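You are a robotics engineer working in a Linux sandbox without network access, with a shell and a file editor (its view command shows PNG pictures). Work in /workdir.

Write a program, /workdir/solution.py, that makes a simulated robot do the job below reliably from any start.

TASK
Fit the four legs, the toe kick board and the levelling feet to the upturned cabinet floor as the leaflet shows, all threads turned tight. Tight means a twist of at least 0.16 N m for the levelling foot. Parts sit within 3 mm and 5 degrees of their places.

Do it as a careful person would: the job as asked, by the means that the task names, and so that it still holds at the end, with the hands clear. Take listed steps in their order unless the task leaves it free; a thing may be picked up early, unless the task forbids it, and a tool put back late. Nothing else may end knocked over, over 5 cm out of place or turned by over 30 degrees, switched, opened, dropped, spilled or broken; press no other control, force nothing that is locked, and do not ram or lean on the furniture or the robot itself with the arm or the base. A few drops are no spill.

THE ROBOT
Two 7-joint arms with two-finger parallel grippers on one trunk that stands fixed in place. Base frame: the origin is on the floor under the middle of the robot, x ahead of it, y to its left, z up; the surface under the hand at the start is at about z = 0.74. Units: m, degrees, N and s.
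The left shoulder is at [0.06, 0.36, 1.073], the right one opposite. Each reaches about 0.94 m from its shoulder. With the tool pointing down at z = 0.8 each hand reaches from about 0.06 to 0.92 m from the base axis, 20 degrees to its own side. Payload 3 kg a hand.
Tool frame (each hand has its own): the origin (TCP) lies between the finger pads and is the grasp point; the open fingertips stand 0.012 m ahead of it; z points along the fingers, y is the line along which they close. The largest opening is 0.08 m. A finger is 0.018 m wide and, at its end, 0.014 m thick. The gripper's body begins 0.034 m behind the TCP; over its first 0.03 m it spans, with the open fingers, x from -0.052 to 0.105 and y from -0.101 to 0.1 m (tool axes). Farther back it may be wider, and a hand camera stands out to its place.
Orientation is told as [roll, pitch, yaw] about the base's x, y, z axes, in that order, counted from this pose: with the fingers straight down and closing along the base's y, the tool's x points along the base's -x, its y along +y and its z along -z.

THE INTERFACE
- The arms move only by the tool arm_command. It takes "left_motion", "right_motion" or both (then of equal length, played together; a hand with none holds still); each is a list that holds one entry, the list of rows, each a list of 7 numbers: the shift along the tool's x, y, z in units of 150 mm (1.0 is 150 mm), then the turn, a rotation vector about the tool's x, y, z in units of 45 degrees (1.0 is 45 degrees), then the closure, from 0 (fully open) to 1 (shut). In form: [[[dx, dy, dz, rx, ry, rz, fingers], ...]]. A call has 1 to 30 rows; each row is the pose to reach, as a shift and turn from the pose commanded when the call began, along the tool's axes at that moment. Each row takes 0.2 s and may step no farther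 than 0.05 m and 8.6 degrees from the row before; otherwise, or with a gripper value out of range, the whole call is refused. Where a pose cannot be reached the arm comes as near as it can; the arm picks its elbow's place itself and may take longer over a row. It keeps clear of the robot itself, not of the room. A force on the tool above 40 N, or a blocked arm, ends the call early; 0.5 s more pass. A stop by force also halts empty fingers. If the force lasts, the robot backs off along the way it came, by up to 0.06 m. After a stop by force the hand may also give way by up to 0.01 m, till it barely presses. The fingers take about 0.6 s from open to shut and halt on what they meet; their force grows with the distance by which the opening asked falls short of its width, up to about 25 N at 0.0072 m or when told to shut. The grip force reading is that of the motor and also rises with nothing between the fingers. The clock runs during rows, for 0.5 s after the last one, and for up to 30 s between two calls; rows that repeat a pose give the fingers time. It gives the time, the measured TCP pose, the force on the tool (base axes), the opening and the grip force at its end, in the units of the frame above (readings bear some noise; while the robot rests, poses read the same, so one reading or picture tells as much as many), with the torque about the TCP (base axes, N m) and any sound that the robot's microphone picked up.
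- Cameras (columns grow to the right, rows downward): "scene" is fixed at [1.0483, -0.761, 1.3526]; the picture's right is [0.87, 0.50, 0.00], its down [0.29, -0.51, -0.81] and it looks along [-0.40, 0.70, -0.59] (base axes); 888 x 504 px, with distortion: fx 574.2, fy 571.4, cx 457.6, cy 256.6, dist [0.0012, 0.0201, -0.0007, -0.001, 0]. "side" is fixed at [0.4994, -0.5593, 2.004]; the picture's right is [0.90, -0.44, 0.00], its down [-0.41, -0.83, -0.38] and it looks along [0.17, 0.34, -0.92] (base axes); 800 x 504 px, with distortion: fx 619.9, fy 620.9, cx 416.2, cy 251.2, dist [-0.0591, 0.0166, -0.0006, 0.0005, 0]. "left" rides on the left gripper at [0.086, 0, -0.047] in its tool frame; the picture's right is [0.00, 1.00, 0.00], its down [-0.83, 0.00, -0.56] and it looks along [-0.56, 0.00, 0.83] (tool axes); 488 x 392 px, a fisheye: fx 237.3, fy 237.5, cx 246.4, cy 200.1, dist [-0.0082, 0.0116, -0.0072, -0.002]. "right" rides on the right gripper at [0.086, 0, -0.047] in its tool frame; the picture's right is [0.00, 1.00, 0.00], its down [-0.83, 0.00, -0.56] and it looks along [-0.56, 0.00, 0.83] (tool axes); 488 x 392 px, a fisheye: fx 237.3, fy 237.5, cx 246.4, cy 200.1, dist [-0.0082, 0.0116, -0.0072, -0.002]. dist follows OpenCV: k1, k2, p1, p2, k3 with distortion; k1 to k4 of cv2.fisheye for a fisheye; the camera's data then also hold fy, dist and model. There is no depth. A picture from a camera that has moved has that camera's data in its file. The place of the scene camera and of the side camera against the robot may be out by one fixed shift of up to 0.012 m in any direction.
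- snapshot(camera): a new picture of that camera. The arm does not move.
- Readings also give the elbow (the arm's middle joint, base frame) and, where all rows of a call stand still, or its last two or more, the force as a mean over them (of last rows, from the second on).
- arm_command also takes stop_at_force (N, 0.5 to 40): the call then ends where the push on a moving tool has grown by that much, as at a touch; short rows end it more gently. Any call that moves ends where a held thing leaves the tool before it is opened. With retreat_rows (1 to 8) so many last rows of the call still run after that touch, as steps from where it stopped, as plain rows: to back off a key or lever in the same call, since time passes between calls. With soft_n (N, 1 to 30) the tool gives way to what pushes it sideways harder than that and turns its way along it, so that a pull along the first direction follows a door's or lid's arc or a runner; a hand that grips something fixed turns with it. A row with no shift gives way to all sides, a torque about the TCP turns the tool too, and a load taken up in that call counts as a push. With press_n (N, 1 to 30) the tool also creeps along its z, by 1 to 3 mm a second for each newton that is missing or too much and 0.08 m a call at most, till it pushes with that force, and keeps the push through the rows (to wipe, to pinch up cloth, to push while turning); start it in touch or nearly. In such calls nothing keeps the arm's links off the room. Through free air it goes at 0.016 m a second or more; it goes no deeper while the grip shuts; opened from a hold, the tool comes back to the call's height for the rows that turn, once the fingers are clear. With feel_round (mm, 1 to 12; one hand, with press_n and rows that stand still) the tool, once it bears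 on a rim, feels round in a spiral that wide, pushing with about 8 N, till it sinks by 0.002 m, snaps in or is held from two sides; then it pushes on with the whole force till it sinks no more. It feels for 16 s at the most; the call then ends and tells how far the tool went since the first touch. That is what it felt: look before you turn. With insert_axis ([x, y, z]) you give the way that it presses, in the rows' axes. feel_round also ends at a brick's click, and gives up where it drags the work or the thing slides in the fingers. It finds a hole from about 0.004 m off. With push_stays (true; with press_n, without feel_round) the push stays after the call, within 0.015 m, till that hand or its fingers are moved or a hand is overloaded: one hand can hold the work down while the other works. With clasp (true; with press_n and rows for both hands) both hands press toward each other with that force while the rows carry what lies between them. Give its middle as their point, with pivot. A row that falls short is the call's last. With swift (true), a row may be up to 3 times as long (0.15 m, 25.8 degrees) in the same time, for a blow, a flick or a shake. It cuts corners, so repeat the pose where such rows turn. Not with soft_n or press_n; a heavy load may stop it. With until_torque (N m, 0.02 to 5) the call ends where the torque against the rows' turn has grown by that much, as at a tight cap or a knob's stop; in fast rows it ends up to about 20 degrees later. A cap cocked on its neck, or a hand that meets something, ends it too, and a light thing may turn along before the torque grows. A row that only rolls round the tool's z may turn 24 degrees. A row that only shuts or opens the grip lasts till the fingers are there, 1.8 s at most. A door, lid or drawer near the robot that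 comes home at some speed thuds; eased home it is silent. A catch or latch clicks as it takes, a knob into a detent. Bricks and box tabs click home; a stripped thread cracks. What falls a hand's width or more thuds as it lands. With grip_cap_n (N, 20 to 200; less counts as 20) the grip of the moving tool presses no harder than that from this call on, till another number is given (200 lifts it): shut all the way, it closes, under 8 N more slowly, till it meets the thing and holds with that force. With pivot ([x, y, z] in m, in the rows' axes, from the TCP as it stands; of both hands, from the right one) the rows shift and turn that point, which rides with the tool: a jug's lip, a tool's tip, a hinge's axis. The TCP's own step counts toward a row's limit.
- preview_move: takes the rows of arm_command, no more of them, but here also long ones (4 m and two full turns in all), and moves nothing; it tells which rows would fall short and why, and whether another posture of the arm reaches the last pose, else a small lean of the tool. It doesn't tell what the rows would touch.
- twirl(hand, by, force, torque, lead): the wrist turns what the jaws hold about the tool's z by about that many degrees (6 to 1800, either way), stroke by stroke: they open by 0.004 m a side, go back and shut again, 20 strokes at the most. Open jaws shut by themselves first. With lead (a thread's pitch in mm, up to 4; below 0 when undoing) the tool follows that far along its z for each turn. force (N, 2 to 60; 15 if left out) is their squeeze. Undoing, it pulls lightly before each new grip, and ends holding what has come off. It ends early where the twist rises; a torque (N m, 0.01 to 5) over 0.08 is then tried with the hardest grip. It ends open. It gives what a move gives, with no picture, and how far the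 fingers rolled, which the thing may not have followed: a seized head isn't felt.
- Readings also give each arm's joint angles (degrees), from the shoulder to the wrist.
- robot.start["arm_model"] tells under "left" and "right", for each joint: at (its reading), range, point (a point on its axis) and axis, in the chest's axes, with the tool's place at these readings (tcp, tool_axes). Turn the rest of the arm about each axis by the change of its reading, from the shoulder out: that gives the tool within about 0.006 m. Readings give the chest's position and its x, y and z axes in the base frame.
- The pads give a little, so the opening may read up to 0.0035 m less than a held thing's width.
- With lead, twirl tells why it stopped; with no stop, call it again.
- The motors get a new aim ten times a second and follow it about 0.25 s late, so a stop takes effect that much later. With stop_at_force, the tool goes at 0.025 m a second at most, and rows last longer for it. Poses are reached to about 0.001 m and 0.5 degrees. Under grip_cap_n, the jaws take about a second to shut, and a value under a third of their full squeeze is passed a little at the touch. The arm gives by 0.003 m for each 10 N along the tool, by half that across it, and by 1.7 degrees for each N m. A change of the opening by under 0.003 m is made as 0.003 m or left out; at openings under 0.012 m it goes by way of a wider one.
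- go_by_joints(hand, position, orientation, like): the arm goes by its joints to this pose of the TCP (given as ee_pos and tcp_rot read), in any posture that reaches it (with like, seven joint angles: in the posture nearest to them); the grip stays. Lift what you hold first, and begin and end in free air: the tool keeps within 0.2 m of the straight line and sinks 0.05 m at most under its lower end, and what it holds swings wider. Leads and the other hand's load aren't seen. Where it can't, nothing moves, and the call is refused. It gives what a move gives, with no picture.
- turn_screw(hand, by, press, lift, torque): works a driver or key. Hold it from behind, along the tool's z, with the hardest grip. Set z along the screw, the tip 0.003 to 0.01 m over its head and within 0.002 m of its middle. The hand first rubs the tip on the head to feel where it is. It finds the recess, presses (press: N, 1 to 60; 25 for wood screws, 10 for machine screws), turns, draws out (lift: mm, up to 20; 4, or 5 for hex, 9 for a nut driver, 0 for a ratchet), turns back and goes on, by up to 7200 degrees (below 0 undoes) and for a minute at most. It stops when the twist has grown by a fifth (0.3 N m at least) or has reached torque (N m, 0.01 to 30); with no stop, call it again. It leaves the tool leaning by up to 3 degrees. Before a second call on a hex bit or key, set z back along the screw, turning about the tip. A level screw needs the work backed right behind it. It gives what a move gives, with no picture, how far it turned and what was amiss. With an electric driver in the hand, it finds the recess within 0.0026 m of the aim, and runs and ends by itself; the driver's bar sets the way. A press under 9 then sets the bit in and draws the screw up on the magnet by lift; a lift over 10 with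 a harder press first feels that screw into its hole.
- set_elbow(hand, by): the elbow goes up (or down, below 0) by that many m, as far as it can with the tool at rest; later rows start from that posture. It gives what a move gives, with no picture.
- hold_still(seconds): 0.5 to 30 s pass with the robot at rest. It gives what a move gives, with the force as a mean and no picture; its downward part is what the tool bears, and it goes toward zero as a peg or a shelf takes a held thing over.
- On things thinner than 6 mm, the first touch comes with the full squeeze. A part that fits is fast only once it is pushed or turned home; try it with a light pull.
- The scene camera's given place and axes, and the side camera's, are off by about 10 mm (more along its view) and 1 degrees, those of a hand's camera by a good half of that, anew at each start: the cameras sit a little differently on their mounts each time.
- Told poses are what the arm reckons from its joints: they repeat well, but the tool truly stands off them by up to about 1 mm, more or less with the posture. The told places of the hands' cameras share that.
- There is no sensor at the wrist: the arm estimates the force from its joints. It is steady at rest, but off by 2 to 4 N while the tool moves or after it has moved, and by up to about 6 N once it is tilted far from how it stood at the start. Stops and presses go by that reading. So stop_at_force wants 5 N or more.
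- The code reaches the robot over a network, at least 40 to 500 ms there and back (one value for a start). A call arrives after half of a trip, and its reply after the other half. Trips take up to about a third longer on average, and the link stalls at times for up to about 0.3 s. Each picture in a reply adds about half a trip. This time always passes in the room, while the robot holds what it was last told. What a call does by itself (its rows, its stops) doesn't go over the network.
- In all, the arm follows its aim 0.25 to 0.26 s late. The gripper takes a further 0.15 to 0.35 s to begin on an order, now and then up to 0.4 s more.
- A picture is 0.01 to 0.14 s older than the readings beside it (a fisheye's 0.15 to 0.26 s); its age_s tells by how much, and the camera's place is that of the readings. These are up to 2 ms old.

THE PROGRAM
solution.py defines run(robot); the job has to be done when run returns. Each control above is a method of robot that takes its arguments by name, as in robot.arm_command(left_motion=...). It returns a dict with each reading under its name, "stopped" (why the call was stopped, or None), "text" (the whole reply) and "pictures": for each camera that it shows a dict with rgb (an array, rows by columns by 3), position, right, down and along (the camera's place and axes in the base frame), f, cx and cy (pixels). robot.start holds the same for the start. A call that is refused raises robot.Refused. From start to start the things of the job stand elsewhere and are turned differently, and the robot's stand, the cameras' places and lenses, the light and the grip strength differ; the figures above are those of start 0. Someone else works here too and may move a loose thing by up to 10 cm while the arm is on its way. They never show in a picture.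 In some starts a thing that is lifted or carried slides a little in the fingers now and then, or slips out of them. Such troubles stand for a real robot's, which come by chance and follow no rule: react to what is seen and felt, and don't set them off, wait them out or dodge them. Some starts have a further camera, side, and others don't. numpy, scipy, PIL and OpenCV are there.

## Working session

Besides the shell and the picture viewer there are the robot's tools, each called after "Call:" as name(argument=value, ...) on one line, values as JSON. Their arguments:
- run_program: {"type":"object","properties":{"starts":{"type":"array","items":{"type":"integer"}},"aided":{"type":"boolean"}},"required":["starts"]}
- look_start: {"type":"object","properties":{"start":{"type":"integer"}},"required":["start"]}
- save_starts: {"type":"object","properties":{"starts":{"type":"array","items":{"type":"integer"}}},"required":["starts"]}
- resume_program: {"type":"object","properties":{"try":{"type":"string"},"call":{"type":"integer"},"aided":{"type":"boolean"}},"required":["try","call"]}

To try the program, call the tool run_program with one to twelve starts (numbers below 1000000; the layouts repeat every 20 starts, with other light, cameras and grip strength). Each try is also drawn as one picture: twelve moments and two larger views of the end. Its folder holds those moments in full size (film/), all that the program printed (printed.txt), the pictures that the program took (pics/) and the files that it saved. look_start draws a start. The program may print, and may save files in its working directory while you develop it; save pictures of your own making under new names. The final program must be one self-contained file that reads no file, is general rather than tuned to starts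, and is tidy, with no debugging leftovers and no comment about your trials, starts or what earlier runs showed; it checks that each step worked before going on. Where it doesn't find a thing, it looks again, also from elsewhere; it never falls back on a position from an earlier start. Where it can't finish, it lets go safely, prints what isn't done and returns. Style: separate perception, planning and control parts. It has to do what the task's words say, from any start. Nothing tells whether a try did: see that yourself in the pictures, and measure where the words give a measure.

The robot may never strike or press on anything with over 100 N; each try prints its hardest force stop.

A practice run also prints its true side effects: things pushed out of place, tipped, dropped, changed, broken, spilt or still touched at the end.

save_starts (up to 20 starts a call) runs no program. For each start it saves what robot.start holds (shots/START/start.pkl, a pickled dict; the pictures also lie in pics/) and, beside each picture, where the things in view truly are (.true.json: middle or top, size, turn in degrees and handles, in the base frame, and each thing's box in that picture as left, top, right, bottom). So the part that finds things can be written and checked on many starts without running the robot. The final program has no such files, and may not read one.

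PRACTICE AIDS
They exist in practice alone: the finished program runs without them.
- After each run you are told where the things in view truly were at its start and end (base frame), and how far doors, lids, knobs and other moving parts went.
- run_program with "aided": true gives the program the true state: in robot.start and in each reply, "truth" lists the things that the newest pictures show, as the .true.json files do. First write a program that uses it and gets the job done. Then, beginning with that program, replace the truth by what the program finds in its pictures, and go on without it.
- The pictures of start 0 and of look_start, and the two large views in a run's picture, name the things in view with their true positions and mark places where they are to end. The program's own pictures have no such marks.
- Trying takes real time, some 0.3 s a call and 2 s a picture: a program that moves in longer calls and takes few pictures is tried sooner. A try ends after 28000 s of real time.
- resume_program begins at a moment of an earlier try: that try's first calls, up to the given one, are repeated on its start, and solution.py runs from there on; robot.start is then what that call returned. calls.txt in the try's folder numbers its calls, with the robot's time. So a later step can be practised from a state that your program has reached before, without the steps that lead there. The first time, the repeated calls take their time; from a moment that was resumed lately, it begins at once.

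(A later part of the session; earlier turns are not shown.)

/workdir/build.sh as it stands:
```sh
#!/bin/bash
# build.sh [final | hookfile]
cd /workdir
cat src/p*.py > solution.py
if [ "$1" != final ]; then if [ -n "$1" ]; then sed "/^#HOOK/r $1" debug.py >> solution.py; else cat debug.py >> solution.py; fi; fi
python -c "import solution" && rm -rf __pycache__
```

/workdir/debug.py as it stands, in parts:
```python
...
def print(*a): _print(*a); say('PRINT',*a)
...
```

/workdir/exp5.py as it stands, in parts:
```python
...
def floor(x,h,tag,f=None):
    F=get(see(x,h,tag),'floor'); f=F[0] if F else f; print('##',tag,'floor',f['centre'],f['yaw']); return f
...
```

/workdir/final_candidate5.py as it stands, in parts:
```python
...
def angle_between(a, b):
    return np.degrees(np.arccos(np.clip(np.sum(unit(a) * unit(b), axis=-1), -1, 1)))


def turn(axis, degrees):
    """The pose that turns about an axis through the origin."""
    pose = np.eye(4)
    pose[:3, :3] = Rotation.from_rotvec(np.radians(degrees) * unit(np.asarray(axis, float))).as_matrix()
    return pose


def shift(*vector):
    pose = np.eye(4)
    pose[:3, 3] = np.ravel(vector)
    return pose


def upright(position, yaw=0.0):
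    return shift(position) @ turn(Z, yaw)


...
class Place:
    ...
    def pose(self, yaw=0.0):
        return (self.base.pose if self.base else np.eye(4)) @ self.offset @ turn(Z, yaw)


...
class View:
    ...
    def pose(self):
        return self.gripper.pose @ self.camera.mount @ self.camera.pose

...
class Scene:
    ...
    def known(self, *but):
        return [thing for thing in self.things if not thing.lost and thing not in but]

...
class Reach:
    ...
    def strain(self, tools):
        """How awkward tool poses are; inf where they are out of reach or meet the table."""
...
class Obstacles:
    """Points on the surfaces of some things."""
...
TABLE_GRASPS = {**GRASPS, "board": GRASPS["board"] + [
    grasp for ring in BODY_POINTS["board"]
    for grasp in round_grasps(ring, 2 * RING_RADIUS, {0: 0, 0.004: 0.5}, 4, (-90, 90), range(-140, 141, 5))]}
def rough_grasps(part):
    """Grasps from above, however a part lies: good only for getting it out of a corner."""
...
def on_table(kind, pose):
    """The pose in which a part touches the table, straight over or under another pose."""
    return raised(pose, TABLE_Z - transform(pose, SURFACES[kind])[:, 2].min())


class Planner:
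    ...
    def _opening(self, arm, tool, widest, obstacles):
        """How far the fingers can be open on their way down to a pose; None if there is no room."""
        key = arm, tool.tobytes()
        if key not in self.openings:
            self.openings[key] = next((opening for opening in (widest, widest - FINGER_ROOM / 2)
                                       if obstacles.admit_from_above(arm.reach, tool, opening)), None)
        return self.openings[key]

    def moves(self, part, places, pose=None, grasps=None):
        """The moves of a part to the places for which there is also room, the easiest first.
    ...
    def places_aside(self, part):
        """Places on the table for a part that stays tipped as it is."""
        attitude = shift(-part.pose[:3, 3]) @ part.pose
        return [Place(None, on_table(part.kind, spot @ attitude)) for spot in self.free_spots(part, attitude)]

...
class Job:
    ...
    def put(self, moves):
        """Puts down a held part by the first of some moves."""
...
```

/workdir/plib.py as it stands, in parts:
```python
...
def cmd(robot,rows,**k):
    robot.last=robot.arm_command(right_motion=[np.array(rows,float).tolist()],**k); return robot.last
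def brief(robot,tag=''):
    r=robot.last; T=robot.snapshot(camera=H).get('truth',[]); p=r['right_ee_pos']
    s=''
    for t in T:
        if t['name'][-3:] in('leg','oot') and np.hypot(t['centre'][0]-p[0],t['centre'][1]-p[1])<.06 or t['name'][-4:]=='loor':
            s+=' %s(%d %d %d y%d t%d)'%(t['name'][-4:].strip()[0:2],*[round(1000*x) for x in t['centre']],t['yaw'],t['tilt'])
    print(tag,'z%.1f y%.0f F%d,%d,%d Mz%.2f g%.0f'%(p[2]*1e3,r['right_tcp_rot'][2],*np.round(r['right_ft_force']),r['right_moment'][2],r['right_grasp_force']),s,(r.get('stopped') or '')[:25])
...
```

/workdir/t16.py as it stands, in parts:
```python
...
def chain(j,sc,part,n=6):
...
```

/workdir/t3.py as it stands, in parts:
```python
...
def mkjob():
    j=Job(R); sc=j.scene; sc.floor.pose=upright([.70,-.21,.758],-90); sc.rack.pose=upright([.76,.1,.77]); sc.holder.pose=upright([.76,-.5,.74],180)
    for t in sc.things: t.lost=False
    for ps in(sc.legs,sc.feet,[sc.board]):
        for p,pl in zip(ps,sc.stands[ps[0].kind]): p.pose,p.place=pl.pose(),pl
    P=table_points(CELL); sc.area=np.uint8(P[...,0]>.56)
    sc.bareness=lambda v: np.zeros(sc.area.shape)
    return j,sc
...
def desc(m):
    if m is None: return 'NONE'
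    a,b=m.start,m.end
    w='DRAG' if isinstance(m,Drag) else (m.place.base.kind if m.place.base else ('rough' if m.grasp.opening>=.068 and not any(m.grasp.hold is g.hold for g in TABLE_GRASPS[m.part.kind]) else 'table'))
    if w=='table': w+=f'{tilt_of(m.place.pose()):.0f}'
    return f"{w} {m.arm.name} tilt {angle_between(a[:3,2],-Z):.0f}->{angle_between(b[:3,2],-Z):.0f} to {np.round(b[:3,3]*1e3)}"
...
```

View /workdir/m.png

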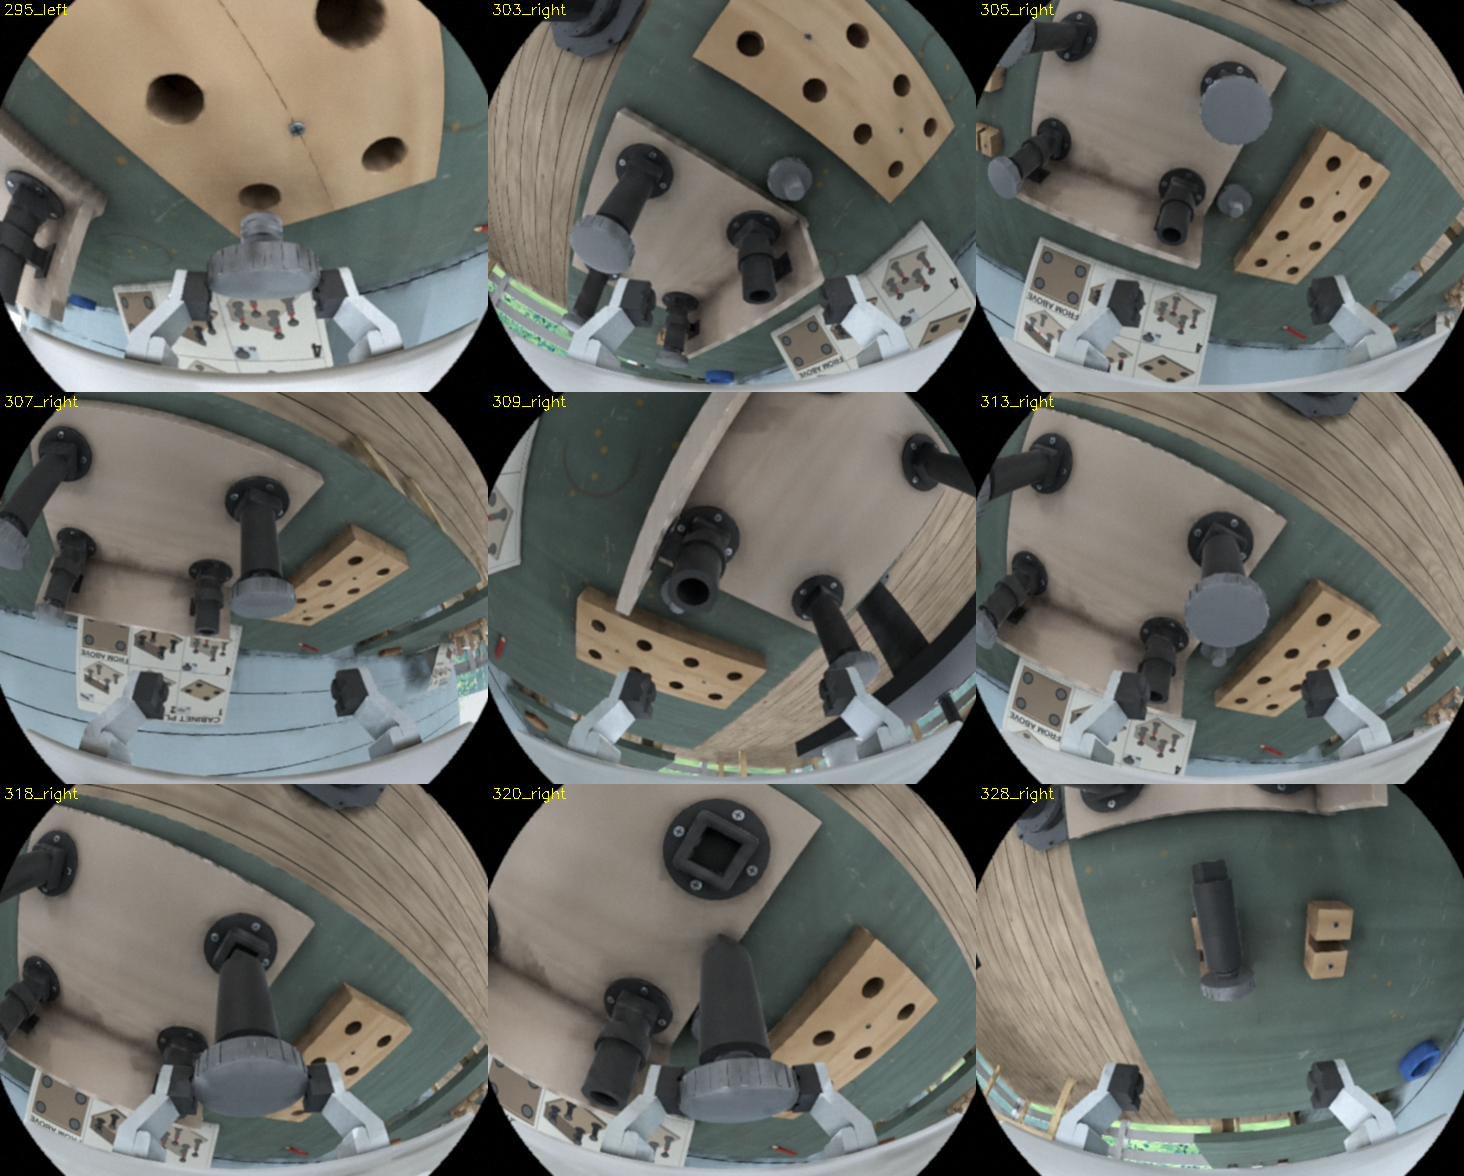

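```bash
cd /workdir; sed -n 290,345p src/p3_planning.py; grep -n "def removable" -A12 src/p2_perception.py; cat h_res.py; cat debug.py; cat t18.py; sed -n 1,80p src/p1_model.py | grep -n "=" | head -60
```

```text
        They begin where the part is, be that in a hand, or else at a given pose.
        """
        holders = [arm for arm in self.arms if arm.load is part and pose is None]
        if holders:
            grasps = [Grasp(arm.hold, arm.hold, min(arm.opening + FINGER_ROOM, FULL_OPENING), 0) for arm in holders]
        pose = part.pose if pose is None else pose
        riders = self.scene.riders(part)
        others = self.scene.known(part, *riders)
        before, after = Obstacles(others + riders + [part.at(pose)]), Obstacles(others)
        trials = 0
        for move in self._within_reach(part, None if holders else pose, places, holders or self.arms,
                                       grasps or GRASPS[part.kind]):
            arm, grasp = move.arm, move.grasp
            opening = grasp.opening if holders else self._opening(arm, pose @ grasp.approach, grasp.opening, before)
            if opening:
                if after.admit_from_above(arm.reach, move.end, grasp.opening):
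                    yield move._replace(grasp=grasp._replace(opening=opening))
                trials += 1
                if trials > 600:
                    return

    def least_cost(self, part, pose, places):
        """How awkward the easiest move from a pose to the places is, whether or not there is room for it."""
        return next((move.cost for move in self._within_reach(part, pose, places, self.arms, GRASPS[part.kind])), 100)

    def next_moves(self, parts):
        """Moves that bring one of the parts to a place in the work or nearer to that, the best first.

        Parts that lie about come first.  Parts and places are paired so that no part is left with a
        place that no arm can take it to.
        """
        self.openings.clear()
        parts = sorted(parts, key=lambda part: (part.place is not None, part.pose[0, 3]))
        places = self.scene.open_goals(parts[0].kind)
        rows, columns = linear_sum_assignment([[self.least_cost(part, part.pose, [place]) for place in places]
                                               for part in parts])
        paired = {parts[row]: [places[column]] for row, column in zip(rows, columns)}
        group = [part for part in parts if part.place is None] or parts
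        for part in group:
            yield from (move for move in itertools.islice(self.moves(part, paired.get(part, places)), 4)
                        if move.cost < AWKWARD)
        for part in group:
            yield from self.relays(part, places)
        for part in group:
            yield from itertools.islice(self.moves(part, places), 4)
        for part in group:
            yield from self.detours(part, places)
        for part in group:
            if all(arm.load is not part for arm in self.arms):
                yield from self.drags(part)
                yield from self.clearings(part)

    def relays(self, part, goals):
        """Moves to a stand from which a part gets to the goals with ease, if that is less awkward in all."""
        direct = next((move.cost for move in self.moves(part, goals)), np.inf)
551:    def removable(self):
552-        """The parts in the work that no other part keeps there."""
553-        fitted = [part for kind, parts in self.stages.items() for part in parts if part.place in self.goals[kind]]
554-        ringed = [leg for leg in self.legs if self.board in fitted and leg.place in self.goals["leg"][:2]]
555-        kept = ringed + [self.board] * any(map(self.riders, ringed))
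556-        return [part for part in fitted if part not in kept and not self.riders(part)]
557-
558-    def riders(self, base):
559-        """All that sits on a thing, and on that."""
560-        direct = [thing for thing in self.known() if thing.place and thing.place.base is base]
561-        return direct + [rider for thing in direct for rider in self.riders(thing)]
562-
563-    def move(self, thing, pose):
_init=_R.__init__
def _i(s,r):
    _init(s,r); st=dict(r.hold_still(seconds=.5))
    st['pictures']={h:r.snapshot(camera=h)['pictures'][h] for h in('left','right')}
    st['arm_model']=r.start.get('arm_model') or {h:dict(point=p) for h,p in {'left': [[0.06, 0.36, 0.0]], 'right': [[0.06, -0.36, 0.0]]}.items()}
    st.setdefault('chest position',[0,0,1.073]); s.start=st
_R.__init__=_i
def _stop(j,f): raise CannotGoOn('test over')
_m=Job.move_one_of
def _mm(j,parts):
    if parts[0].kind=='foot' and all(p.place for p in parts): raise CannotGoOn('test over')
    _m(j,parts)
Job.move_one_of=_mm
_wrap(Arm,'shut',lambda r,a,**k:say('  MOVE shut w %.4f'%a.opening))
def _sv(j):
    sc=j.scene; sc.floor.pose=upright([.70,-.21,.758],-90); sc.rack.pose=upright([.76,.1,.77]); sc.holder.pose=upright([.76,-.5,.74])
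    sc.rack.lost=sc.holder.lost=sc.floor.lost=False
    for p,pl in [*zip(sc.legs,sc.goals['leg']),*zip(sc.feet,sc.stands['foot'])]: p.pose,p.place,p.lost=pl.pose(),pl,False
    j.calibrate(j.arms[0]); sc.board.pose=upright([.77,-.47,.8]); j.working_place=Place(None,upright(sc.floor.pose[:3,3],-90))
Job.survey=_sv


# ======== development harness (not part of the final file)
import pickle as _pk, time as _time, traceback as _tb
np.set_printoptions(precision=1,suppress=True,linewidth=200)
_LOG=[]; _T=[0,None]; _JOB=[None]; _run=run
_OUT=open('out.txt','w'); _print=print
def say(*a): _print(f'{_T[0]:6.1f}',*a,file=_OUT,flush=True)
def print(*a): _print(*a); say('PRINT',*a)
_CEN={'floor':(0,0,.002),'leg':(0,0,.028),'foot':(0,0,-.0053),'board':(0,-.028,0)}
def err(th):
    if th.pose is None: return 'none'
    c=transform(th.pose,_CEN.get(th.kind,(0,0,0))); T=[t for t in _T[1] or [] if th.kind in t['name']]
    if not T: return f'{c*1e3} y{yaw_of(th.pose):.1f} t{tilt_of(th.pose):.1f}'
    t=min(T,key=lambda t:np.linalg.norm(c-t['centre']))
    return f"{c*1e3} err{(c-t['centre'])*1e3} y{yaw_of(th.pose):.1f}/{t['yaw']:.0f} t{tilt_of(th.pose):.1f}/{t['tilt']}"
class _R:
    def __init__(s,r): s.r=r; s.start=r.start; s.Refused=r.Refused; s.n=0
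    def __getattr__(s,n):
        def f(**k):
            r=getattr(s.r,n)(**k); s.n+=1
            if 't' in r: _T[0]=r['t']
            if n=='snapshot': _T[1]=r.get('truth'); s.pic=r['pictures'][k['camera']]
            ex=[x[:150] for x in r['text'].split('\n') if not x.startswith(('t:','left_','right_','chest','left joints','right joints','every row'))] if n!='snapshot' else []
            opt={a:b for a,b in k.items() if 'motion' not in a and a not in('camera','insert_axis')}
            h='left' if 'left_motion' in k or k.get('hand')=='left' else 'right'
            if ex or opt: say('   ',s.n,n,opt,r.get(h+'_ee_pos'),'F',r.get(h+'_ft_force'),'w',r.get(h+'_gripper_width'),[e.replace('the force on the tool changed by as much as was asked','FORCE')[:120 if 'FORCE' in e or 'as much' not in e else 38] for e in ex])
            return r
        return f
def _wrap(cls,name,after=None,before=None):
    f=getattr(cls,name)
    def g(*a,**k):
        if before: before(*a,**k)
        r=f(*a,**k)
        if after: after(r,*a,**k)
        return r
    setattr(cls,name,g)
_fit=fit; _Q=[]
def fit(*a,**k):
    r=_fit(*a,**k); _Q.append(r); return r
def _q():
    s=f'q{max(_Q,default=-1):.2f}/{len(_Q)}'; _Q.clear(); return s
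def _look(v,arm):
    sc=_JOB[0].scene
    _LOG.append(dict(tag=str(len(_LOG)),h=arm.name,pic=arm.robot.pic,truth=_T[1],p=arm.pose[:3,3],R=arm.pose[:3,:3],w=arm.opening,t=_T[0],n=arm.robot.n,cam=arm.camera.pose,mount=arm.camera.mount,
        poses=[t.pose for t in sc.things],lost=[t.lost for t in sc.things],load=sc.things.index(arm.load) if arm.load else None))
_wrap(Arm,'look',_look)
_wrap(Job,'__init__',lambda r,j,*a:_JOB.__setitem__(0,j))
_wrap(Scene,'refit',lambda r,s,v,th,*a:say(f'  v{len(_LOG)-1} refit',th.kind,r,_q(),err(th)))
_wrap(Scene,'refit_held',lambda r,s,v,p:say(f'  v{len(_LOG)-1} held',p.kind,r,_q(),err(p),'in tool',transform(invert(v.gripper.pose),p.pose[:3,3])*1e3))
_wrap(Scene,'refit_spigot',lambda r,s,v,p,*a:say('  spigot',_q(),err(p)))
_wrap(Scene,'search',lambda r,s,v,p,g=(),camera=None:say(f'  v{len(_LOG)-1} search',p.kind,r,_q(),err(p),camera.pose[:3,3]*1e3 if camera else ''))
def _mv(j,m):
    a=m.part.pose@m.grasp.approach; b=m.place.pose(m.yaw)@m.grasp.hold
    say(f'MOVE call {m.arm.robot.n}',m.part.kind,m.arm.name,f'cost {m.cost:.2f}',a[:3,3]*1e3,f'tilt {angle_between(a[:3,2],-Z):.0f} roll {m.arm.reach.roll(a):.0f} ->',b[:3,3]*1e3,f'tilt {angle_between(b[:3,2],-Z):.0f} roll {m.arm.reach.roll(b):.0f}',m.place.base.kind if m.place.base else 'table')
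_wrap(Job,'grasp',before=_mv); _wrap(Job,'tighten',before=lambda j,f:say('TIGHTEN')); _wrap(Job,'inspect',before=lambda j,f:say('INSPECT')); _wrap(Job,'find',before=lambda j,f:say('FIND',f.kind))
_wrap(Job,'drag',before=lambda j,d:say(f'MOVE call {d.arm.robot.n} DRAG',d.part.kind,d.arm.name,d.start[:3,3]*1e3,d.end[:3,3]*1e3)); _wrap(Job,'lay_down',before=lambda j,m:say('MOVE LAY',m.end[:3,3]*1e3,f'tilt {tilt_of(m.place.pose()):.0f}'))
_wrap(Scene,'misfit',lambda r,s,p:say('     misfit',round(r,2),(p.pose[:3,3]-s.true_seat(p)[:3,3])*1e3))
#HOOK
def run(robot):
    t=_time.process_time()
    try: _run(_R(robot))
    except Exception: say(_tb.format_exc()); raise
    finally:
        say('END cpu',round(_time.process_time()-t)); _pk.dump(_LOG,open('log.pkl','wb'))
from t16 import *
for seed in (range(int(sys.argv[2]),int(sys.argv[3])) if len(sys.argv)>3 else eval(sys.argv[2])):
    j,sc,part,k=sample(np.random.default_rng(seed),sys.argv[1]); head=f"{seed} k{k} {np.round(part.pose[:3,3]*1e3)} t{tilt_of(part.pose):.0f} h{np.degrees(np.arctan2(part.pose[1,2],part.pose[0,2])):.0f} "
    c=chain(j,sc,part,9)
    print(head.replace('. ',' '),' | '.join(x.split(' to ')[0].replace('tilt ','').replace('right','R').replace('left','L')+(' '+x.split()[-1] if x[-1]=='s' and int(x.split()[-1][:-1])>5 else '') for x in c),flush=True)
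16:# =============================================================================================
18:# =============================================================================================
20:X, Y, Z = np.eye(3)
24:    return v / np.maximum(np.linalg.norm(v, axis=-1, keepdims=True), 1e-12)
27:def wrap(degrees, period=360.0):
32:    return np.degrees(np.arccos(np.clip(np.sum(unit(a) * unit(b), axis=-1), -1, 1)))
37:    pose = np.eye(4)
38:    pose[:3, :3] = Rotation.from_rotvec(np.radians(degrees) * unit(np.asarray(axis, float))).as_matrix()
43:    pose = np.eye(4)
44:    pose[:3, 3] = np.ravel(vector)
48:def upright(position, yaw=0.0):
69:    inverse = np.eye(4)
70:    inverse[:3, :3] = pose[:3, :3].T
71:    inverse[:3, 3] = -pose[:3, :3].T @ pose[:3, 3]
```

```bash
cd /workdir && sed -n 80,227p src/p1_model.py; cat plib.py
```

```text
    """The turn from pose a to pose b, as a rotation vector in degrees along a's axes."""
    return Rotation.from_matrix(a[:3, :3].T @ b[:3, :3]).as_rotvec(degrees=True)


# A solid is a box or an upright cylinder in its thing's frame.
Solid = namedtuple("Solid", "round centre half colour")


def box(colour, x, y, z):
    low, high = np.sort([x, y, z], axis=1).T
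    return Solid(False, (low + high) / 2, (high - low) / 2, colour)


def cylinder(colour, radius, z, at=(0.0, 0.0)):
    return Solid(True, np.array([*at, np.mean(z)]), np.array([radius, radius, (z[1] - z[0]) / 2]), colour)


def span(middle, width):
    return middle - width / 2, middle + width / 2


TABLE_Z = 0.74
FLOOR_THICKNESS, SOCKET_HEIGHT, SOCKET_WIDTH = 0.018, 0.022, 0.036
SOCKETS = [(0.105, 0.075), (-0.105, 0.075), (0.105, -0.075), (-0.105, -0.075)]
LEG_RADIUS, LEG_HEIGHT, SPIGOT_LENGTH = 0.0169, 0.073, 0.017
FOOT_RADIUS, FOOT_THICKNESS, STUD_RADIUS, STUD_LENGTH = 0.025, 0.013, 0.0103, 0.024
THREAD_LENGTH, THREAD_PITCH = 0.012, 0.004
BOARD_HEIGHT = 0.092
RING_OFFSET, RING_RADIUS, RING_Z = 0.040, 0.0214, (-0.006, 0.010)
RACK_HEIGHT, HOLDER_HEIGHT, HOLDER_SEAT = 0.030, 0.032, 0.008
RACK_HOLES = list(itertools.product((-0.105, -0.035, 0.035, 0.105), (-0.035, 0.035)))
SKIN = 0.0002

# Origins: the floor's and the rack's at the middle of the top face, a leg's at its shoulder,
# a foot's under its disc, the board's in the middle of its plate, the holder's on the table.
# An opening is a dark skin on the face that it is in.
SHAPES = {
    "floor": [box("wood", span(0, 0.3034), span(0, 0.259), (-FLOOR_THICKNESS, 0))] + [
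        solid for x, y in SOCKETS for solid in (
            cylinder("black", 0.034, (0, 0.0033), (x, y)),
            box("black", span(x, SOCKET_WIDTH), span(y, SOCKET_WIDTH), (0, 0.0205)),
            box("hollow", span(x, 0.0227), span(y, 0.0227), span(0.0205, SKIN)))],
    "rack": [box("oak", span(0, 0.28), span(0, 0.14), (-RACK_HEIGHT, 0))] + [
        cylinder("hole", 0.012, span(0, SKIN), at) for at in RACK_HOLES],
    "holder": [box("oak", span(x, 0.04), (0.007 * side, 0.0395 * side), (0, HOLDER_HEIGHT))
               for x in (-0.06, 0.06) for side in (-1, 1)],
    "leg": [cylinder("black", LEG_RADIUS, (0, LEG_HEIGHT)),
            box("black", span(0, 0.0208), span(0, 0.0208), (-SPIGOT_LENGTH, 0)),
            cylinder("hollow", 0.0109, span(LEG_HEIGHT, SKIN))],
    "foot": [cylinder("grey", FOOT_RADIUS, (0.0013, FOOT_THICKNESS)),
             cylinder("grey", STUD_RADIUS, (-0.0215, 0.0013))],
    "board": [box("wood", span(0, 0.3037), span(0, 0.0117), span(0, 0.0914))] + [
        solid for x in (-0.105, 0.105) for solid in (
            cylinder("black", RING_RADIUS, RING_Z, (x, -RING_OFFSET)),
            box("black", span(x, 0.017), (-0.021, -0.006), RING_Z),
            box("black", span(x, 0.039), (-0.009, -0.006), span(np.mean(RING_Z), 0.029)))],
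}
# Swung out about its upper edge, the board gets its lower edge past the flanges of the sockets.
BOARD_VEER = shift(0, 0, BOARD_HEIGHT / 2) @ turn(X, 1.5) @ shift(0, 0, -BOARD_HEIGHT / 2)
STANDING_HEIGHT = {"floor": TABLE_Z + FLOOR_THICKNESS, "rack": TABLE_Z + RACK_HEIGHT, "holder": TABLE_Z}
LYING_TILT = {"leg": 90, "foot": 56}

FULL_OPENING, FINGERTIP = 0.08, 0.012
TOOL_DOWN = turn(Y, 180)


def finger_solids(opening):
    """The fingers in the tool frame."""
    return [solid for side in (-1, 1) for solid in (
        box("gripper", span(0, 0.018), (side * opening / 2, side * (opening / 2 + 0.014)), (-0.012, FINGERTIP)),
        box("gripper", span(0, 0.022), (side * (opening / 2 + 0.002), side * (opening / 2 + 0.026)),
            (-0.036, -0.008)))]


HAND_SOLIDS = [box("gripper", span(0, 0.04), span(0, 0.204), (-0.06, -0.034)),
               box("gripper", span(0, 0.064), span(0, 0.204), (-0.11, -0.055)),
               box("gripper", (0.03, 0.105), span(0, 0.05), (-0.09, -0.034)),
               cylinder("gripper", 0.052, (-0.26, -0.06))]


class Thing:
    """A rigid thing, the pose that it is believed to have and the place that it sits in.

    A thing that is lost keeps the pose that it had last, if any.
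    """

    def __init__(self, kind, pose=None, solids=None, place=None):
        self.kind, self.pose, self.solids, self.place = kind, pose, solids or SHAPES[kind], place
        self.lost = pose is None

    def at(self, pose, place=None):
        return Thing(self.kind, pose, self.solids, place)

    def lose(self):
        self.lost, self.place = True, None

    @property
    def root(self):
        """The thing on the table that this one sits on, directly or not; else itself."""
        return self.place.base.root if self.place and self.place.base else self


class Place:
    """A seat for a part on some thing (None: the table).

    The part fits it at each of the yaws, and sinks by the depth from the first touch to the seat.
    The veer is a small change of its pose on the last of that way.
    """

    def __init__(self, base, offset, yaws=(0,), depth=0.0, veer=np.eye(4)):
        self.base, self.offset, self.yaws, self.depth, self.veer = base, offset, yaws, depth, veer

    def pose(self, yaw=0.0):
        return (self.base.pose if self.base else np.eye(4)) @ self.offset @ turn(Z, yaw)


def signed_distance(solid, points):
    """The distance from points, given in its thing's frame, to a solid; below 0 inside."""
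    local = points - solid.centre
    if solid.round:
        gap = np.stack([np.hypot(local[..., 0], local[..., 1]) - solid.half[0],
                        np.abs(local[..., 2]) - solid.half[2]], axis=-1)
    else:
        gap = np.abs(local) - solid.half
    return np.linalg.norm(np.maximum(gap, 0), axis=-1) + np.minimum(gap.max(axis=-1), 0)


def surface_points(solids, spacing):
    """Points spread over the surfaces of some solids."""
    points = []
    for solid in solids:
        steps = [np.linspace(-1, 1, max(2, int(np.ceil(2 * h / spacing)) + 1)) for h in solid.half]
        grid = np.array(list(itertools.product(*steps)))
        grid = grid[np.abs(grid).max(axis=1) == 1]
        if solid.round:
            grid[:, :2] = unit(grid[:, :2]) * np.abs(grid[:, :2]).max(axis=1, keepdims=True)
        points.append(solid.centre + grid * solid.half)
    return np.vstack(points)


SURFACES = {kind: surface_points([solid for solid in solids if solid.half.min() > SKIN], 0.008)
            for kind, solids in SHAPES.items()}


def gap_to(things, points):
    """The distance from the nearest of some points to the table or to one of the things."""
    return min([points[:, 2].min() - TABLE_Z] + [signed_distance(solid, transform(invert(thing.pose), points)).min()
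                                                 for thing in things for solid in thing.solids])
import numpy as np
H='right'
def truth(robot,sel=lambda c:True):
    T=robot.snapshot(camera=H).get('truth',[])
    p=robot.last['right_ee_pos']
    return [(t['name'][-4:],t['centre'],t['yaw'],t['tilt']) for t in T if t['name'][-3:] in('leg','oot') and np.hypot(t['centre'][0]-p[0],t['centre'][1]-p[1])<.06]
def show(robot,r,tag='',T=True):
    robot.last=r
    print(tag,r['t'],r['right_ee_pos'],r['right_tcp_rot'],'F',r['right_ft_force'],'Mz',r['right_moment'][2],'w',r['right_gripper_width'],r['right_grasp_force'],r.get('stopped') or '',r.get('fingers rolled'),r.get('heard') or '',truth(robot) if T else '')
from scipy.spatial.transform import Rotation
TD=np.diag([-1.,1,-1])
def pose(r): return np.array(r['right_ee_pos']),Rotation.from_euler('xyz',r['right_tcp_rot'],degrees=True).as_matrix()@TD
def goto(robot,p,yaw,c,**k):
    p0,R0=pose(robot.last); R1=Rotation.from_euler('z',yaw,degrees=True).as_matrix()@TD
    rv=Rotation.from_matrix(R0.T@R1).as_rotvec(degrees=True); d=R0.T@(np.array(p)-p0)
    n=int(max(np.linalg.norm(rv)/7.5,np.linalg.norm(d)/.02))+1
    rows=[[*(d*s/.15),*(rv*s/45),c] for s in list(np.arange(1,n+1)/n)+[1,1]]
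    robot.last=robot.arm_command(right_motion=[np.array(rows).tolist()],**k); return robot.last
def cmd(robot,rows,**k):
    robot.last=robot.arm_command(right_motion=[np.array(rows,float).tolist()],**k); return robot.last
def brief(robot,tag=''):
    r=robot.last; T=robot.snapshot(camera=H).get('truth',[]); p=r['right_ee_pos']
    s=''
    for t in T:
        if t['name'][-3:] in('leg','oot') and np.hypot(t['centre'][0]-p[0],t['centre'][1]-p[1])<.06 or t['name'][-4:]=='loor':
            s+=' %s(%d %d %d y%d t%d)'%(t['name'][-4:].strip()[0:2],*[round(1000*x) for x in t['centre']],t['yaw'],t['tilt'])
    print(tag,'z%.1f y%.0f F%d,%d,%d Mz%.2f g%.0f'%(p[2]*1e3,r['right_tcp_rot'][2],*np.round(r['right_ft_force']),r['right_moment'][2],r['right_grasp_force']),s,(r.get('stopped') or '')[:25])
def state(robot):
    p=robot.last['right_ee_pos']; T=robot.snapshot(camera=H).get('truth',[]); o={}
    for t in T:
        if t['name'][-3:] in('leg','oot') and np.hypot(t['centre'][0]-p[0],t['centre'][1]-p[1])<.05 or t['name'][-4:]=='loor': o[t['name'].split()[-1]]=t
    return o
```

```bash
cd /workdir && cp plib.py solution.py && cat >> solution.py <<'E'
def run(robot):
    robot.last=robot.hold_still(seconds=.5); brief(robot,'start')
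    for k in range(8):
        cmd(robot,[[0,0,-.004/.15,0,0,0,1]]*3); brief(robot,'up 4')
        cmd(robot,[[0,0,.004/.15,0,0,0,1]]*3); brief(robot,'down')
        cmd(robot,[[0,0,0,0,0,-5/45,1]]*3); brief(robot,'back %d'%(5*k+5))
    cmd(robot,[[0,0,-s/.15,0,0,0,1] for s in (.008,.016,.024,.03,.03)]); brief(robot,'lift')
E
```

```text
(no output)
```

Call:
resume_program(try="069_start168", call=277, aided=true)

```text
start 168: the program ran to its end; ended at 608 s after 52 calls; force stops 0; side effects: cl foot3 is still touched; picture: runs/071_start168/film.png
truly, at the start (base frame, m): cabinet floor middle [0.813, -0.205, 0.76], turned -101.0 degrees; cabinet leg middle [0.655, 0.135, 0.798], turned -90.0 degrees; cabinet leg middle [0.725, 0.135, 0.798], turned -90.0 degrees; cabinet leg middle [0.795, 0.135, 0.798], turned -90.0 degrees; cabinet leg middle [0.865, 0.135, 0.798], turned -90.0 degrees; toe kick board middle [0.76, -0.473, 0.794], turned 180.0 degrees; levelling foot middle [0.655, 0.065, 0.765], turned -90.0 degrees; levelling foot middle [0.725, 0.065, 0.765], turned -90.0 degrees; levelling foot middle [0.795, 0.065, 0.765], turned -90.0 degrees; levelling foot middle [0.865, 0.065, 0.765], turned -90.0 degrees
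truly, at the end (base frame, m): cabinet floor middle [0.7, -0.21, 0.76], turned -92.0 degrees; cabinet leg middle [0.621, -0.312, 0.808], turned -90.0 degrees; cabinet leg middle [0.771, -0.317, 0.808], turned -92.0 degrees; cabinet leg middle [0.628, -0.102, 0.808], turned -92.0 degrees; cabinet leg middle [0.778, -0.108, 0.808], turned -92.0 degrees; toe kick board middle [0.787, -0.212, 0.804], turned -92.0 degrees; levelling foot middle [0.621, -0.312, 0.86], turned -120.0 degrees; levelling foot middle [0.771, -0.317, 0.86], turned -92.0 degrees; levelling foot middle [0.629, -0.101, 0.89], turned -86.0 degrees; levelling foot middle [0.776, -0.028, 0.758], turned -47.0 degrees
 z882.7 y33 F1,0,0 Mz-0.19 g32  lo(701 -209 760 y-92 t0) le(629 -101 812 y-90 t1) fo(629 -101 864 y-117 t1) 
down z879.3 y33 F1,0,2 Mz-0.05 g32  lo(701 -209 760 y-92 t0) le(629 -101 808 y-90 t1) fo(629 -101 860 y-117 t1) 
back 10 z879.3 y37 F1,1,1 Mz-0.80 g32  lo(701 -209 760 y-92 t0) le(629 -101 808 y-89 t1) fo(629 -101 860 y-116 t1) 
up 4 z883.4 y38 F0,0,0 Mz-0.29 g32  lo(700 -210 760 y-92 t0) le(629 -102 808 y-91 t0) fo(629 -100 864 y-115 t1) 
down z879.2 y38 F0,0,1 Mz-0.10 g32  lo(700 -210 760 y-92 t0) le(629 -101 808 y-91 t1) fo(629 -101 860 y-115 t1) 
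back 15 z879.3 y42 F1,0,1 Mz-0.86 g32  lo(700 -210 760 y-92 t0) le(629 -102 808 y-89 t1) fo(629 -101 860 y-112 t1) 
up 4 z883.4 y43 F0,0,0 Mz-0.05 g32  lo(700 -210 760 y-92 t0) le(628 -102 808 y-91 t0) fo(629 -101 864 y-111 t1) 
down z879.3 y43 F0,0,1 Mz0.12 g32  lo(700 -210 760 y-92 t0) le(628 -102 808 y-91 t1) fo(629 -101 860 y-111 t1) 
back 20 z879.2 y48 F0,-1,5 Mz-0.04 g31  lo(700 -210 760 y-92 t0) le(628 -102 808 y-90 t1) fo(629 -101 860 y-106 t1) 
up 4 z882.3 y48 F0,0,1 Mz-0.19 g32  lo(700 -210 760 y-92 t0) le(628 -102 808 y-91 t0) fo(628 -101 863 y-106 t1) 
down z879.4 y48 F0,0,3 Mz-0.09 g32  lo(700 -210 760 y-92 t0) le(628 -102 808 y-93 t0) fo(628 -101 860 y-106 t1) 
back 25 z879.6 y53 F0,-1,4 Mz-0.08 g32  lo(700 -210 760 y-92 t0) le(629 -102 808 y-92 t1) fo(629 -101 860 y-101 t1) 
up 4 z882.5 y53 F0,0,0 Mz-0.22 g32  lo(700 -210 760 y-92 t0) le(629 -102 808 y-92 t1) fo(629 -101 863 y-101 t1) 
down z879.4 y53 F0,0,1 Mz-0.08 g32  lo(700 -210 760 y-92 t0) le(629 -102 808 y-92 t1) fo(629 -101 860 y-101 t1) 
back 30 z879.3 y58 F-1,0,3 Mz-0.06 g32  lo(700 -210 760 y-92 t0) le(629 -102 808 y-92 t1) fo(629 -101 860 y-96 t1) 
up 4 z882.7 y58 F-1,1,0 Mz-0.27 g32  lo(700 -210 760 y-92 t0) le(629 -102 808 y-92 t0) fo(628 -101 863 y-96 t1) 
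down z879.6 y58 F-1,0,1 Mz-0.05 g32  lo(700 -210 760 y-92 t0) le(628 -102 808 y-91 t1) fo(628 -101 860 y-96 t1) 
back 35 z879.6 y63 F0,-1,0 Mz0.10 g32  lo(700 -210 760 y-92 t0) le(628 -102 808 y-91 t1) fo(628 -101 860 y-91 t1) 
up 4 z882.7 y63 F0,0,0 Mz-0.27 g32  lo(700 -210 760 y-92 t0) le(628 -102 808 y-91 t0) fo(629 -101 863 y-91 t1) 
down z879.4 y63 F0,0,1 Mz-0.03 g31  lo(700 -210 760 y-92 t0) le(628 -102 808 y-91 t1) fo(628 -101 860 y-91 t0) 
back 40 z879.5 y68 F1,0,0 Mz-0.13 g32  lo(700 -210 760 y-92 t0) le(628 -102 808 y-92 t1) fo(628 -101 860 y-86 t1) 
lift z909.3 y68 F1,1,-1 Mz-0.14 g31  lo(700 -210 760 y-92 t0) le(628 -102 808 y-92 t0) fo(629 -101 890 y-86 t1)
```

```bash
cd /workdir && ./build.sh final; cat t16.py; head -50 t3.py; grep -n "def is_missing" -B2 -A22 src/p2_perception.py; grep -n "def refit(" -A25 src/p2_perception.py; sed -n 505,550p src/p2_perception.py
```

```text
from t3 import *
def flat(seed,tip):
    rng=np.random.default_rng(seed); j,sc=mkjob()
    for i in range(4): put(sc,sc.legs[i],i)
    part=sc.board; part.place=None; others=sc.known(part)
    while True:
        xy=rng.uniform((.62,-.66),(.9,-.25))
        P=on_table('board',shift(*xy,0)@turn(Z,rng.choice([rng.uniform(0,360),rng.normal(0,15),rng.normal(180,15)]))@turn(X,tip))
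        for h in (0,.018,.032):
            Q=raised(P,h+.0005); pts=transform(Q,SURFACES['board'])
            sup={0:None,.018:sc.floor,.032:sc.holder}[h]
            if gap_to(others,pts)>0 and (sup is None or min(signed_distance(so,transform(invert(sup.pose),pts.mean(0)*[1,1,0]+[0,0,.74+h])) for so in sup.solids)<(.04 if h>.02 else 1e-4)): part.pose=raised(P,h); return j,sc,part

def chain(j,sc,part,n=6):
    out=[]
    for _ in range(n):
        t0=time.time(); strays=[k for k,ps in sc.stages.items() if any(p.place is None for p in ps)]
        kind=strays[0] if strays else part.kind
        m=next(j.planner.next_moves(sc.loose(kind)),None)
        if m is None: return out+['NONE']
        out.append(('CLEAR '+m.part.kind+' ' if m.part is not part else '')+desc(m)+f' {time.time()-t0:.0f}s')
        p=m.part
        if isinstance(m,Drag):
            j.planner.failed_tools.append(m.start); p.pose=shift(m.end[:3,3]-m.start[:3,3])@p.pose
        elif m.place.base: p.pose,p.place=m.place.pose(m.yaw),m.place
        else:
            P=m.place.pose(m.yaw); p.place=None; t=tilt_of(m.place.pose()); 
            for a,h,b in RESTS[p.kind]:
                if abs(t-abs(a))<.01 and abs(a)!=abs(b): P=on_table(p.kind,m.place.pose()@turn(X,b-a)@turn(Z,m.yaw))
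            p.pose=P
        if part.place is not None: return out
    return out+['LONG']
if __name__=='__main__':
  for seed in range(int(sys.argv[2]),int(sys.argv[3])):
    j,sc,part=flat(seed,int(sys.argv[1]))
    print(seed,np.round(part.pose[:3,3]*1e3),round(yaw_of(part.pose)),' | '.join(chain(j,sc,part)).replace(' right','').replace('. ',' '),flush=True)
# offline planner coverage for stray parts
from dev import *
import sys,pickle
class R: start=pickle.load(open('shots/0/start.pkl','rb'))
def mkjob():
    j=Job(R); sc=j.scene; sc.floor.pose=upright([.70,-.21,.758],-90); sc.rack.pose=upright([.76,.1,.77]); sc.holder.pose=upright([.76,-.5,.74],180)
    for t in sc.things: t.lost=False
    for ps in(sc.legs,sc.feet,[sc.board]):
        for p,pl in zip(ps,sc.stands[ps[0].kind]): p.pose,p.place=pl.pose(),pl
    P=table_points(CELL); sc.area=np.uint8(P[...,0]>.56)
    sc.bareness=lambda v: np.zeros(sc.area.shape)
    return j,sc
def put(sc,part,k):
    pl=sc.goals[part.kind][k]; part.pose,part.place=pl.pose(),pl
def desc(m):
    if m is None: return 'NONE'
    a,b=m.start,m.end
    w='DRAG' if isinstance(m,Drag) else (m.place.base.kind if m.place.base else ('rough' if m.grasp.opening>=.068 and not any(m.grasp.hold is g.hold for g in TABLE_GRASPS[m.part.kind]) else 'table'))
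    if w=='table': w+=f'{tilt_of(m.place.pose()):.0f}'
    return f"{w} {m.arm.name} tilt {angle_between(a[:3,2],-Z):.0f}->{angle_between(b[:3,2],-Z):.0f} to {np.round(b[:3,3]*1e3)}"
ORDER=[2,3,0,1]
def sample(rng,kind):
    j,sc=mkjob(); k=rng.integers(4)
    G=sc.goals['leg']; order=np.argsort([g.pose()[0,3]+g.pose()[1,3]*3 for g in G])
    if kind=='leg':
        for i in range(k): put(sc,sc.legs[i],order[i])
        part=sc.legs[k]
    else:
        for i in range(4): put(sc,sc.legs[i],order[i])
        part=sc.board
        if kind=='foot':
            put(sc,sc.board,0)
            for i in range(k): put(sc,sc.feet[i],i)
            part=sc.feet[k]
    part.place=None; others=sc.known(part)
    while True:
        xy=rng.uniform((.58,-.4),(.88,.12)) if kind!='board' else rng.uniform((.65,-.6),(.9,-.2))
        tip={'leg':[90,90,90,0],'foot':[56,56,180],'board':[-90,36,144]}[kind]
        P=on_table(kind,shift(*xy,0)@turn(Z,rng.uniform(0,360))@turn(X,rng.choice(tip))@turn(Z,rng.uniform(0,360)*(kind!='board')))
        for h in (0,.018,.03):
            Q=raised(P,h+.0005); pts=transform(Q,SURFACES[kind])
            sup={0:None,.018:sc.floor,.03:sc.rack}[h]
            if gap_to(others,pts)>0 and (sup is None or signed_distance(sup.solids[0],transform(invert(sup.pose),pts.mean(0)*[1,1,0]+[0,0,.74+h]))<1e-4): part.pose=raised(P,h); return j,sc,part,k
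if __name__=='__main__':
    kind=sys.argv[1]
    for seed in range(int(sys.argv[2]),int(sys.argv[3])):
        j,sc,part,k=sample(np.random.default_rng(seed),kind); t0=time.time()
        loose=sc.loose(kind)
        m=next(j.planner.next_moves(loose),None)

596-        return quality >= least
597-
598:    def is_missing(self, view, thing):
599-        """Whether a thing should show in a view and neither it nor a part on it does.  Corrects what shows."""
600-        if self.refit([view], thing) or len(visible_edges(view, thing, self.known(thing)).points) < FEW_EDGES:
601-            return False
602-        return not any(self.refit([view], rider, CLEARLY_SEEN) for rider in self.riders(thing))
603-
604-    def refit_held(self, view, part):
605-        """Finds how a part lies in the fingers, where it may have slid.  Returns whether it showed."""
606-        tool, known = view.gripper.pose, self.known(part)
607-
608-        def attempt(pose, freedom=1.0, windows=CLOSE_WINDOWS):
609-            trial = part.at(pose)
610-            twists = play_in_fingers(tool)
611-            if part.kind == "leg":
612-                twists.append(swing(pose[:3, 2], pose[:3, 3], 4))
613-            return fit([view], known, trial, freedom * np.array(twists), windows), trial.pose
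614-
615-        unmoved = attempt(part.pose, 0.05, CLOSE_WINDOWS[-2:])
616-        results = [(unmoved[0] + 0.15, unmoved[1]), attempt(part.pose)]
617-        if max(quality for quality, _ in results) < CLEARLY_SEEN:
618-            results += [attempt(shift(0, 0, -slid) @ tool @ turn(Y, tipped) @ invert(tool) @ part.pose)
619-                        for slid in np.arange(0, 0.04, 0.004) for tipped in (0, -10, 10)]
620-        quality, pose = max(results, key=lambda result: result[0])
583:    def refit(self, views, thing, least=SEEN):
584-        """Corrects the pose of a thing that is about as believed.  Returns whether it showed."""
585-        believed = standing(thing.kind, thing.pose) if thing.kind in STANDING_HEIGHT else thing.pose
586-
587-        def attempt(windows):
588-            trial = thing.at(believed, thing.place)
589-            return fit(views, self.known(thing), trial, leeway(trial), windows), trial.pose
590-
591-        quality, pose = attempt(WINDOWS)
592-        if quality < CLEARLY_SEEN:  # wide windows may have caught the edges of something else
593-            quality, pose = max((quality, pose), attempt(WINDOWS[-2:]), key=lambda result: result[0])
594-        if quality >= least:
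595-            self.move(thing, pose)
596-        return quality >= least
597-
598-    def is_missing(self, view, thing):
599-        """Whether a thing should show in a view and neither it nor a part on it does.  Corrects what shows."""
600-        if self.refit([view], thing) or len(visible_edges(view, thing, self.known(thing)).points) < FEW_EDGES:
601-            return False
602-        return not any(self.refit([view], rider, CLEARLY_SEEN) for rider in self.riders(thing))
603-
604-    def refit_held(self, view, part):
605-        """Finds how a part lies in the fingers, where it may have slid.  Returns whether it showed."""
606-        tool, known = view.gripper.pose, self.known(part)
607-
608-        def attempt(pose, freedom=1.0, windows=CLOSE_WINDOWS):
    """The things on the table, kept up to date from the views."""

    def __init__(self):
        self.floor, self.rack, self.holder, self.board = map(Thing, ("floor", "rack", "holder", "board"))
        self.legs = [Thing("leg") for _ in SOCKETS]
        self.feet = [Thing("foot") for _ in SOCKETS]
        self.things = [self.floor, self.rack, self.holder, self.board] + self.legs + self.feet
        self.stages = {"leg": self.legs, "board": [self.board], "foot": self.feet}
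        self.stands = {
            "leg": [Place(self.rack, shift(x, y, 0), QUARTER_TURNS, SPIGOT_LENGTH) for x, y in RACK_HOLES if y > 0],
            "foot": [Place(self.rack, shift(x, y, 0), ANY_TURN, STUD_LENGTH) for x, y in RACK_HOLES if y < 0],
            "board": [Place(self.holder, shift(0, 0, HOLDER_SEAT + BOARD_HEIGHT / 2), (0, 180),
                            HOLDER_HEIGHT - HOLDER_SEAT)]}
        self.goals = {
            "leg": [Place(self.floor, shift(x, y, SOCKET_HEIGHT), QUARTER_TURNS, SPIGOT_LENGTH) for x, y in SOCKETS],
            "foot": [Place(leg, shift(0, 0, LEG_HEIGHT + THREAD_LENGTH), ANY_TURN, STUD_LENGTH - THREAD_LENGTH)
                     for leg in self.legs],
            "board": [Place(self.floor, shift(0, SOCKETS[0][1] + RING_OFFSET, BOARD_HEIGHT / 2), (0,),
                            SOCKET_HEIGHT + LEG_HEIGHT - BOARD_HEIGHT / 2 - RING_Z[0], BOARD_VEER)]}
        self.views = deque(maxlen=16)
        self.area = np.zeros(table_points(CELL).shape[:2], np.uint8)

    @property
    def lost(self):
        return [thing for thing in self.things if thing.lost]

    def known(self, *but):
        return [thing for thing in self.things if not thing.lost and thing not in but]

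    def free(self, places):
        """Those of the places that are empty and can be used."""
        return [place for place in places if all(thing.place is not place for thing in self.things)
                and not place.base.lost and (place.base.kind != "leg" or place.base.root is self.floor)]

    def free_places(self, kind):
        return self.free(self.goals.get(kind, []) + self.stands.get(kind, []))

    def loose(self, kind):
        """The parts of a kind that are not in the work."""
        return [part for part in self.stages[kind] if part.place not in self.goals[kind]]

    def open_goals(self, kind):
        """The free places in the work for a kind of part, once the parts that come before it are in."""
        earlier = itertools.takewhile(lambda other: other != kind, self.stages)
        return [] if any(map(self.loose, earlier)) else self.free(self.goals[kind])
```

```bash
cd /workdir && cp -r src src_bak9 && cat > t38.py <<'E'
from t16 import *
def case168():
    j,sc=mkjob(); sc.floor.pose=upright([.70,-.21,.758],-92)
    for i in range(4): put(sc,sc.legs[i],i)
    put(sc,sc.board,0)
    far_left=max(range(4),key=lambda i:sc.legs[i].pose[0,3]+sc.legs[i].pose[1,3])
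    for i in range(4):
        if i!=far_left: put(sc,sc.feet[i],i)
    part=sc.feet[far_left]; part.place=None; part.pose=on_table('foot',shift(.776,-.028,0)@turn(X,180))
    return j,sc,part
j,sc,part=case168()
print(*chain(j,sc,part,12),sep='\n')
E
python t38.py; nproc
```

```text
CLEAR foot rack right tilt 0->0 to [655.  65. 784.] 4s
CLEAR leg rack right tilt 0->0 to [655. 135. 818.] 4s
NONE
2
```

```bash
cd /workdir && cat > t39.py <<'E'
from t16 import *
exec(open('t38.py').read().split('j,sc,part=case168()')[0])
j,sc,part=case168(); P=j.planner
pl=P.places_aside(part); print(len(pl),[np.round(p.pose()[:3,3]*1e3) for p in pl[:5]])
for name,G in (('rough',rough_grasps(part)),('table',TABLE_GRASPS['foot'])):
    t0=time.time(); ms=list(itertools.islice(P.moves(part,pl[:3],grasps=G),5)); print(name,len(G),[desc(m)+' c%.1f'%m.cost for m in ms],time.time()-t0)
# which grasps have room at all
obs=Obstacles(sc.known())
ok=[]
for g in TABLE_GRASPS['foot']:
    T=part.pose@g.approach
    for a in j.arms:
        if np.isfinite(a.reach.strain(T)) and P._opening(a,T,g.opening,obs): ok.append((a.name,round(float(a.reach.strain(T)),1),round(float(angle_between(T[:3,2],-Z))),np.round(T[:3,2],2).tolist(),np.round(T[:3,3]*1e3).tolist(),g.opening))
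print(len(ok)); print(*sorted(ok,key=lambda o:o[1])[:12],sep='\n')
E
python t39.py
```

```text
48 [array([680., 280., 753.]), array([680., 280., 753.]), array([680., 280., 753.]), array([680., 280., 753.]), array([680., 280., 753.])]
rough 360 [] 0.020476818084716797
table 5016 ['table180 left tilt 40->40 to [680. 280. 770.] c7.6', 'table180 left tilt 45->45 to [680. 280. 770.] c8.7', 'table180 left tilt 40->40 to [680. 280. 770.] c9.0', 'table180 left tilt 45->45 to [680. 280. 770.] c9.7'] 0.12674999237060547
2
('left', 3.9, 40, [0.0, -0.64, -0.77], [776.0, -28.0, 770.0], 0.0446)
('left', 4.3, 45, [0.0, -0.71, -0.71], [776.0, -28.0, 770.0], 0.0446)
```

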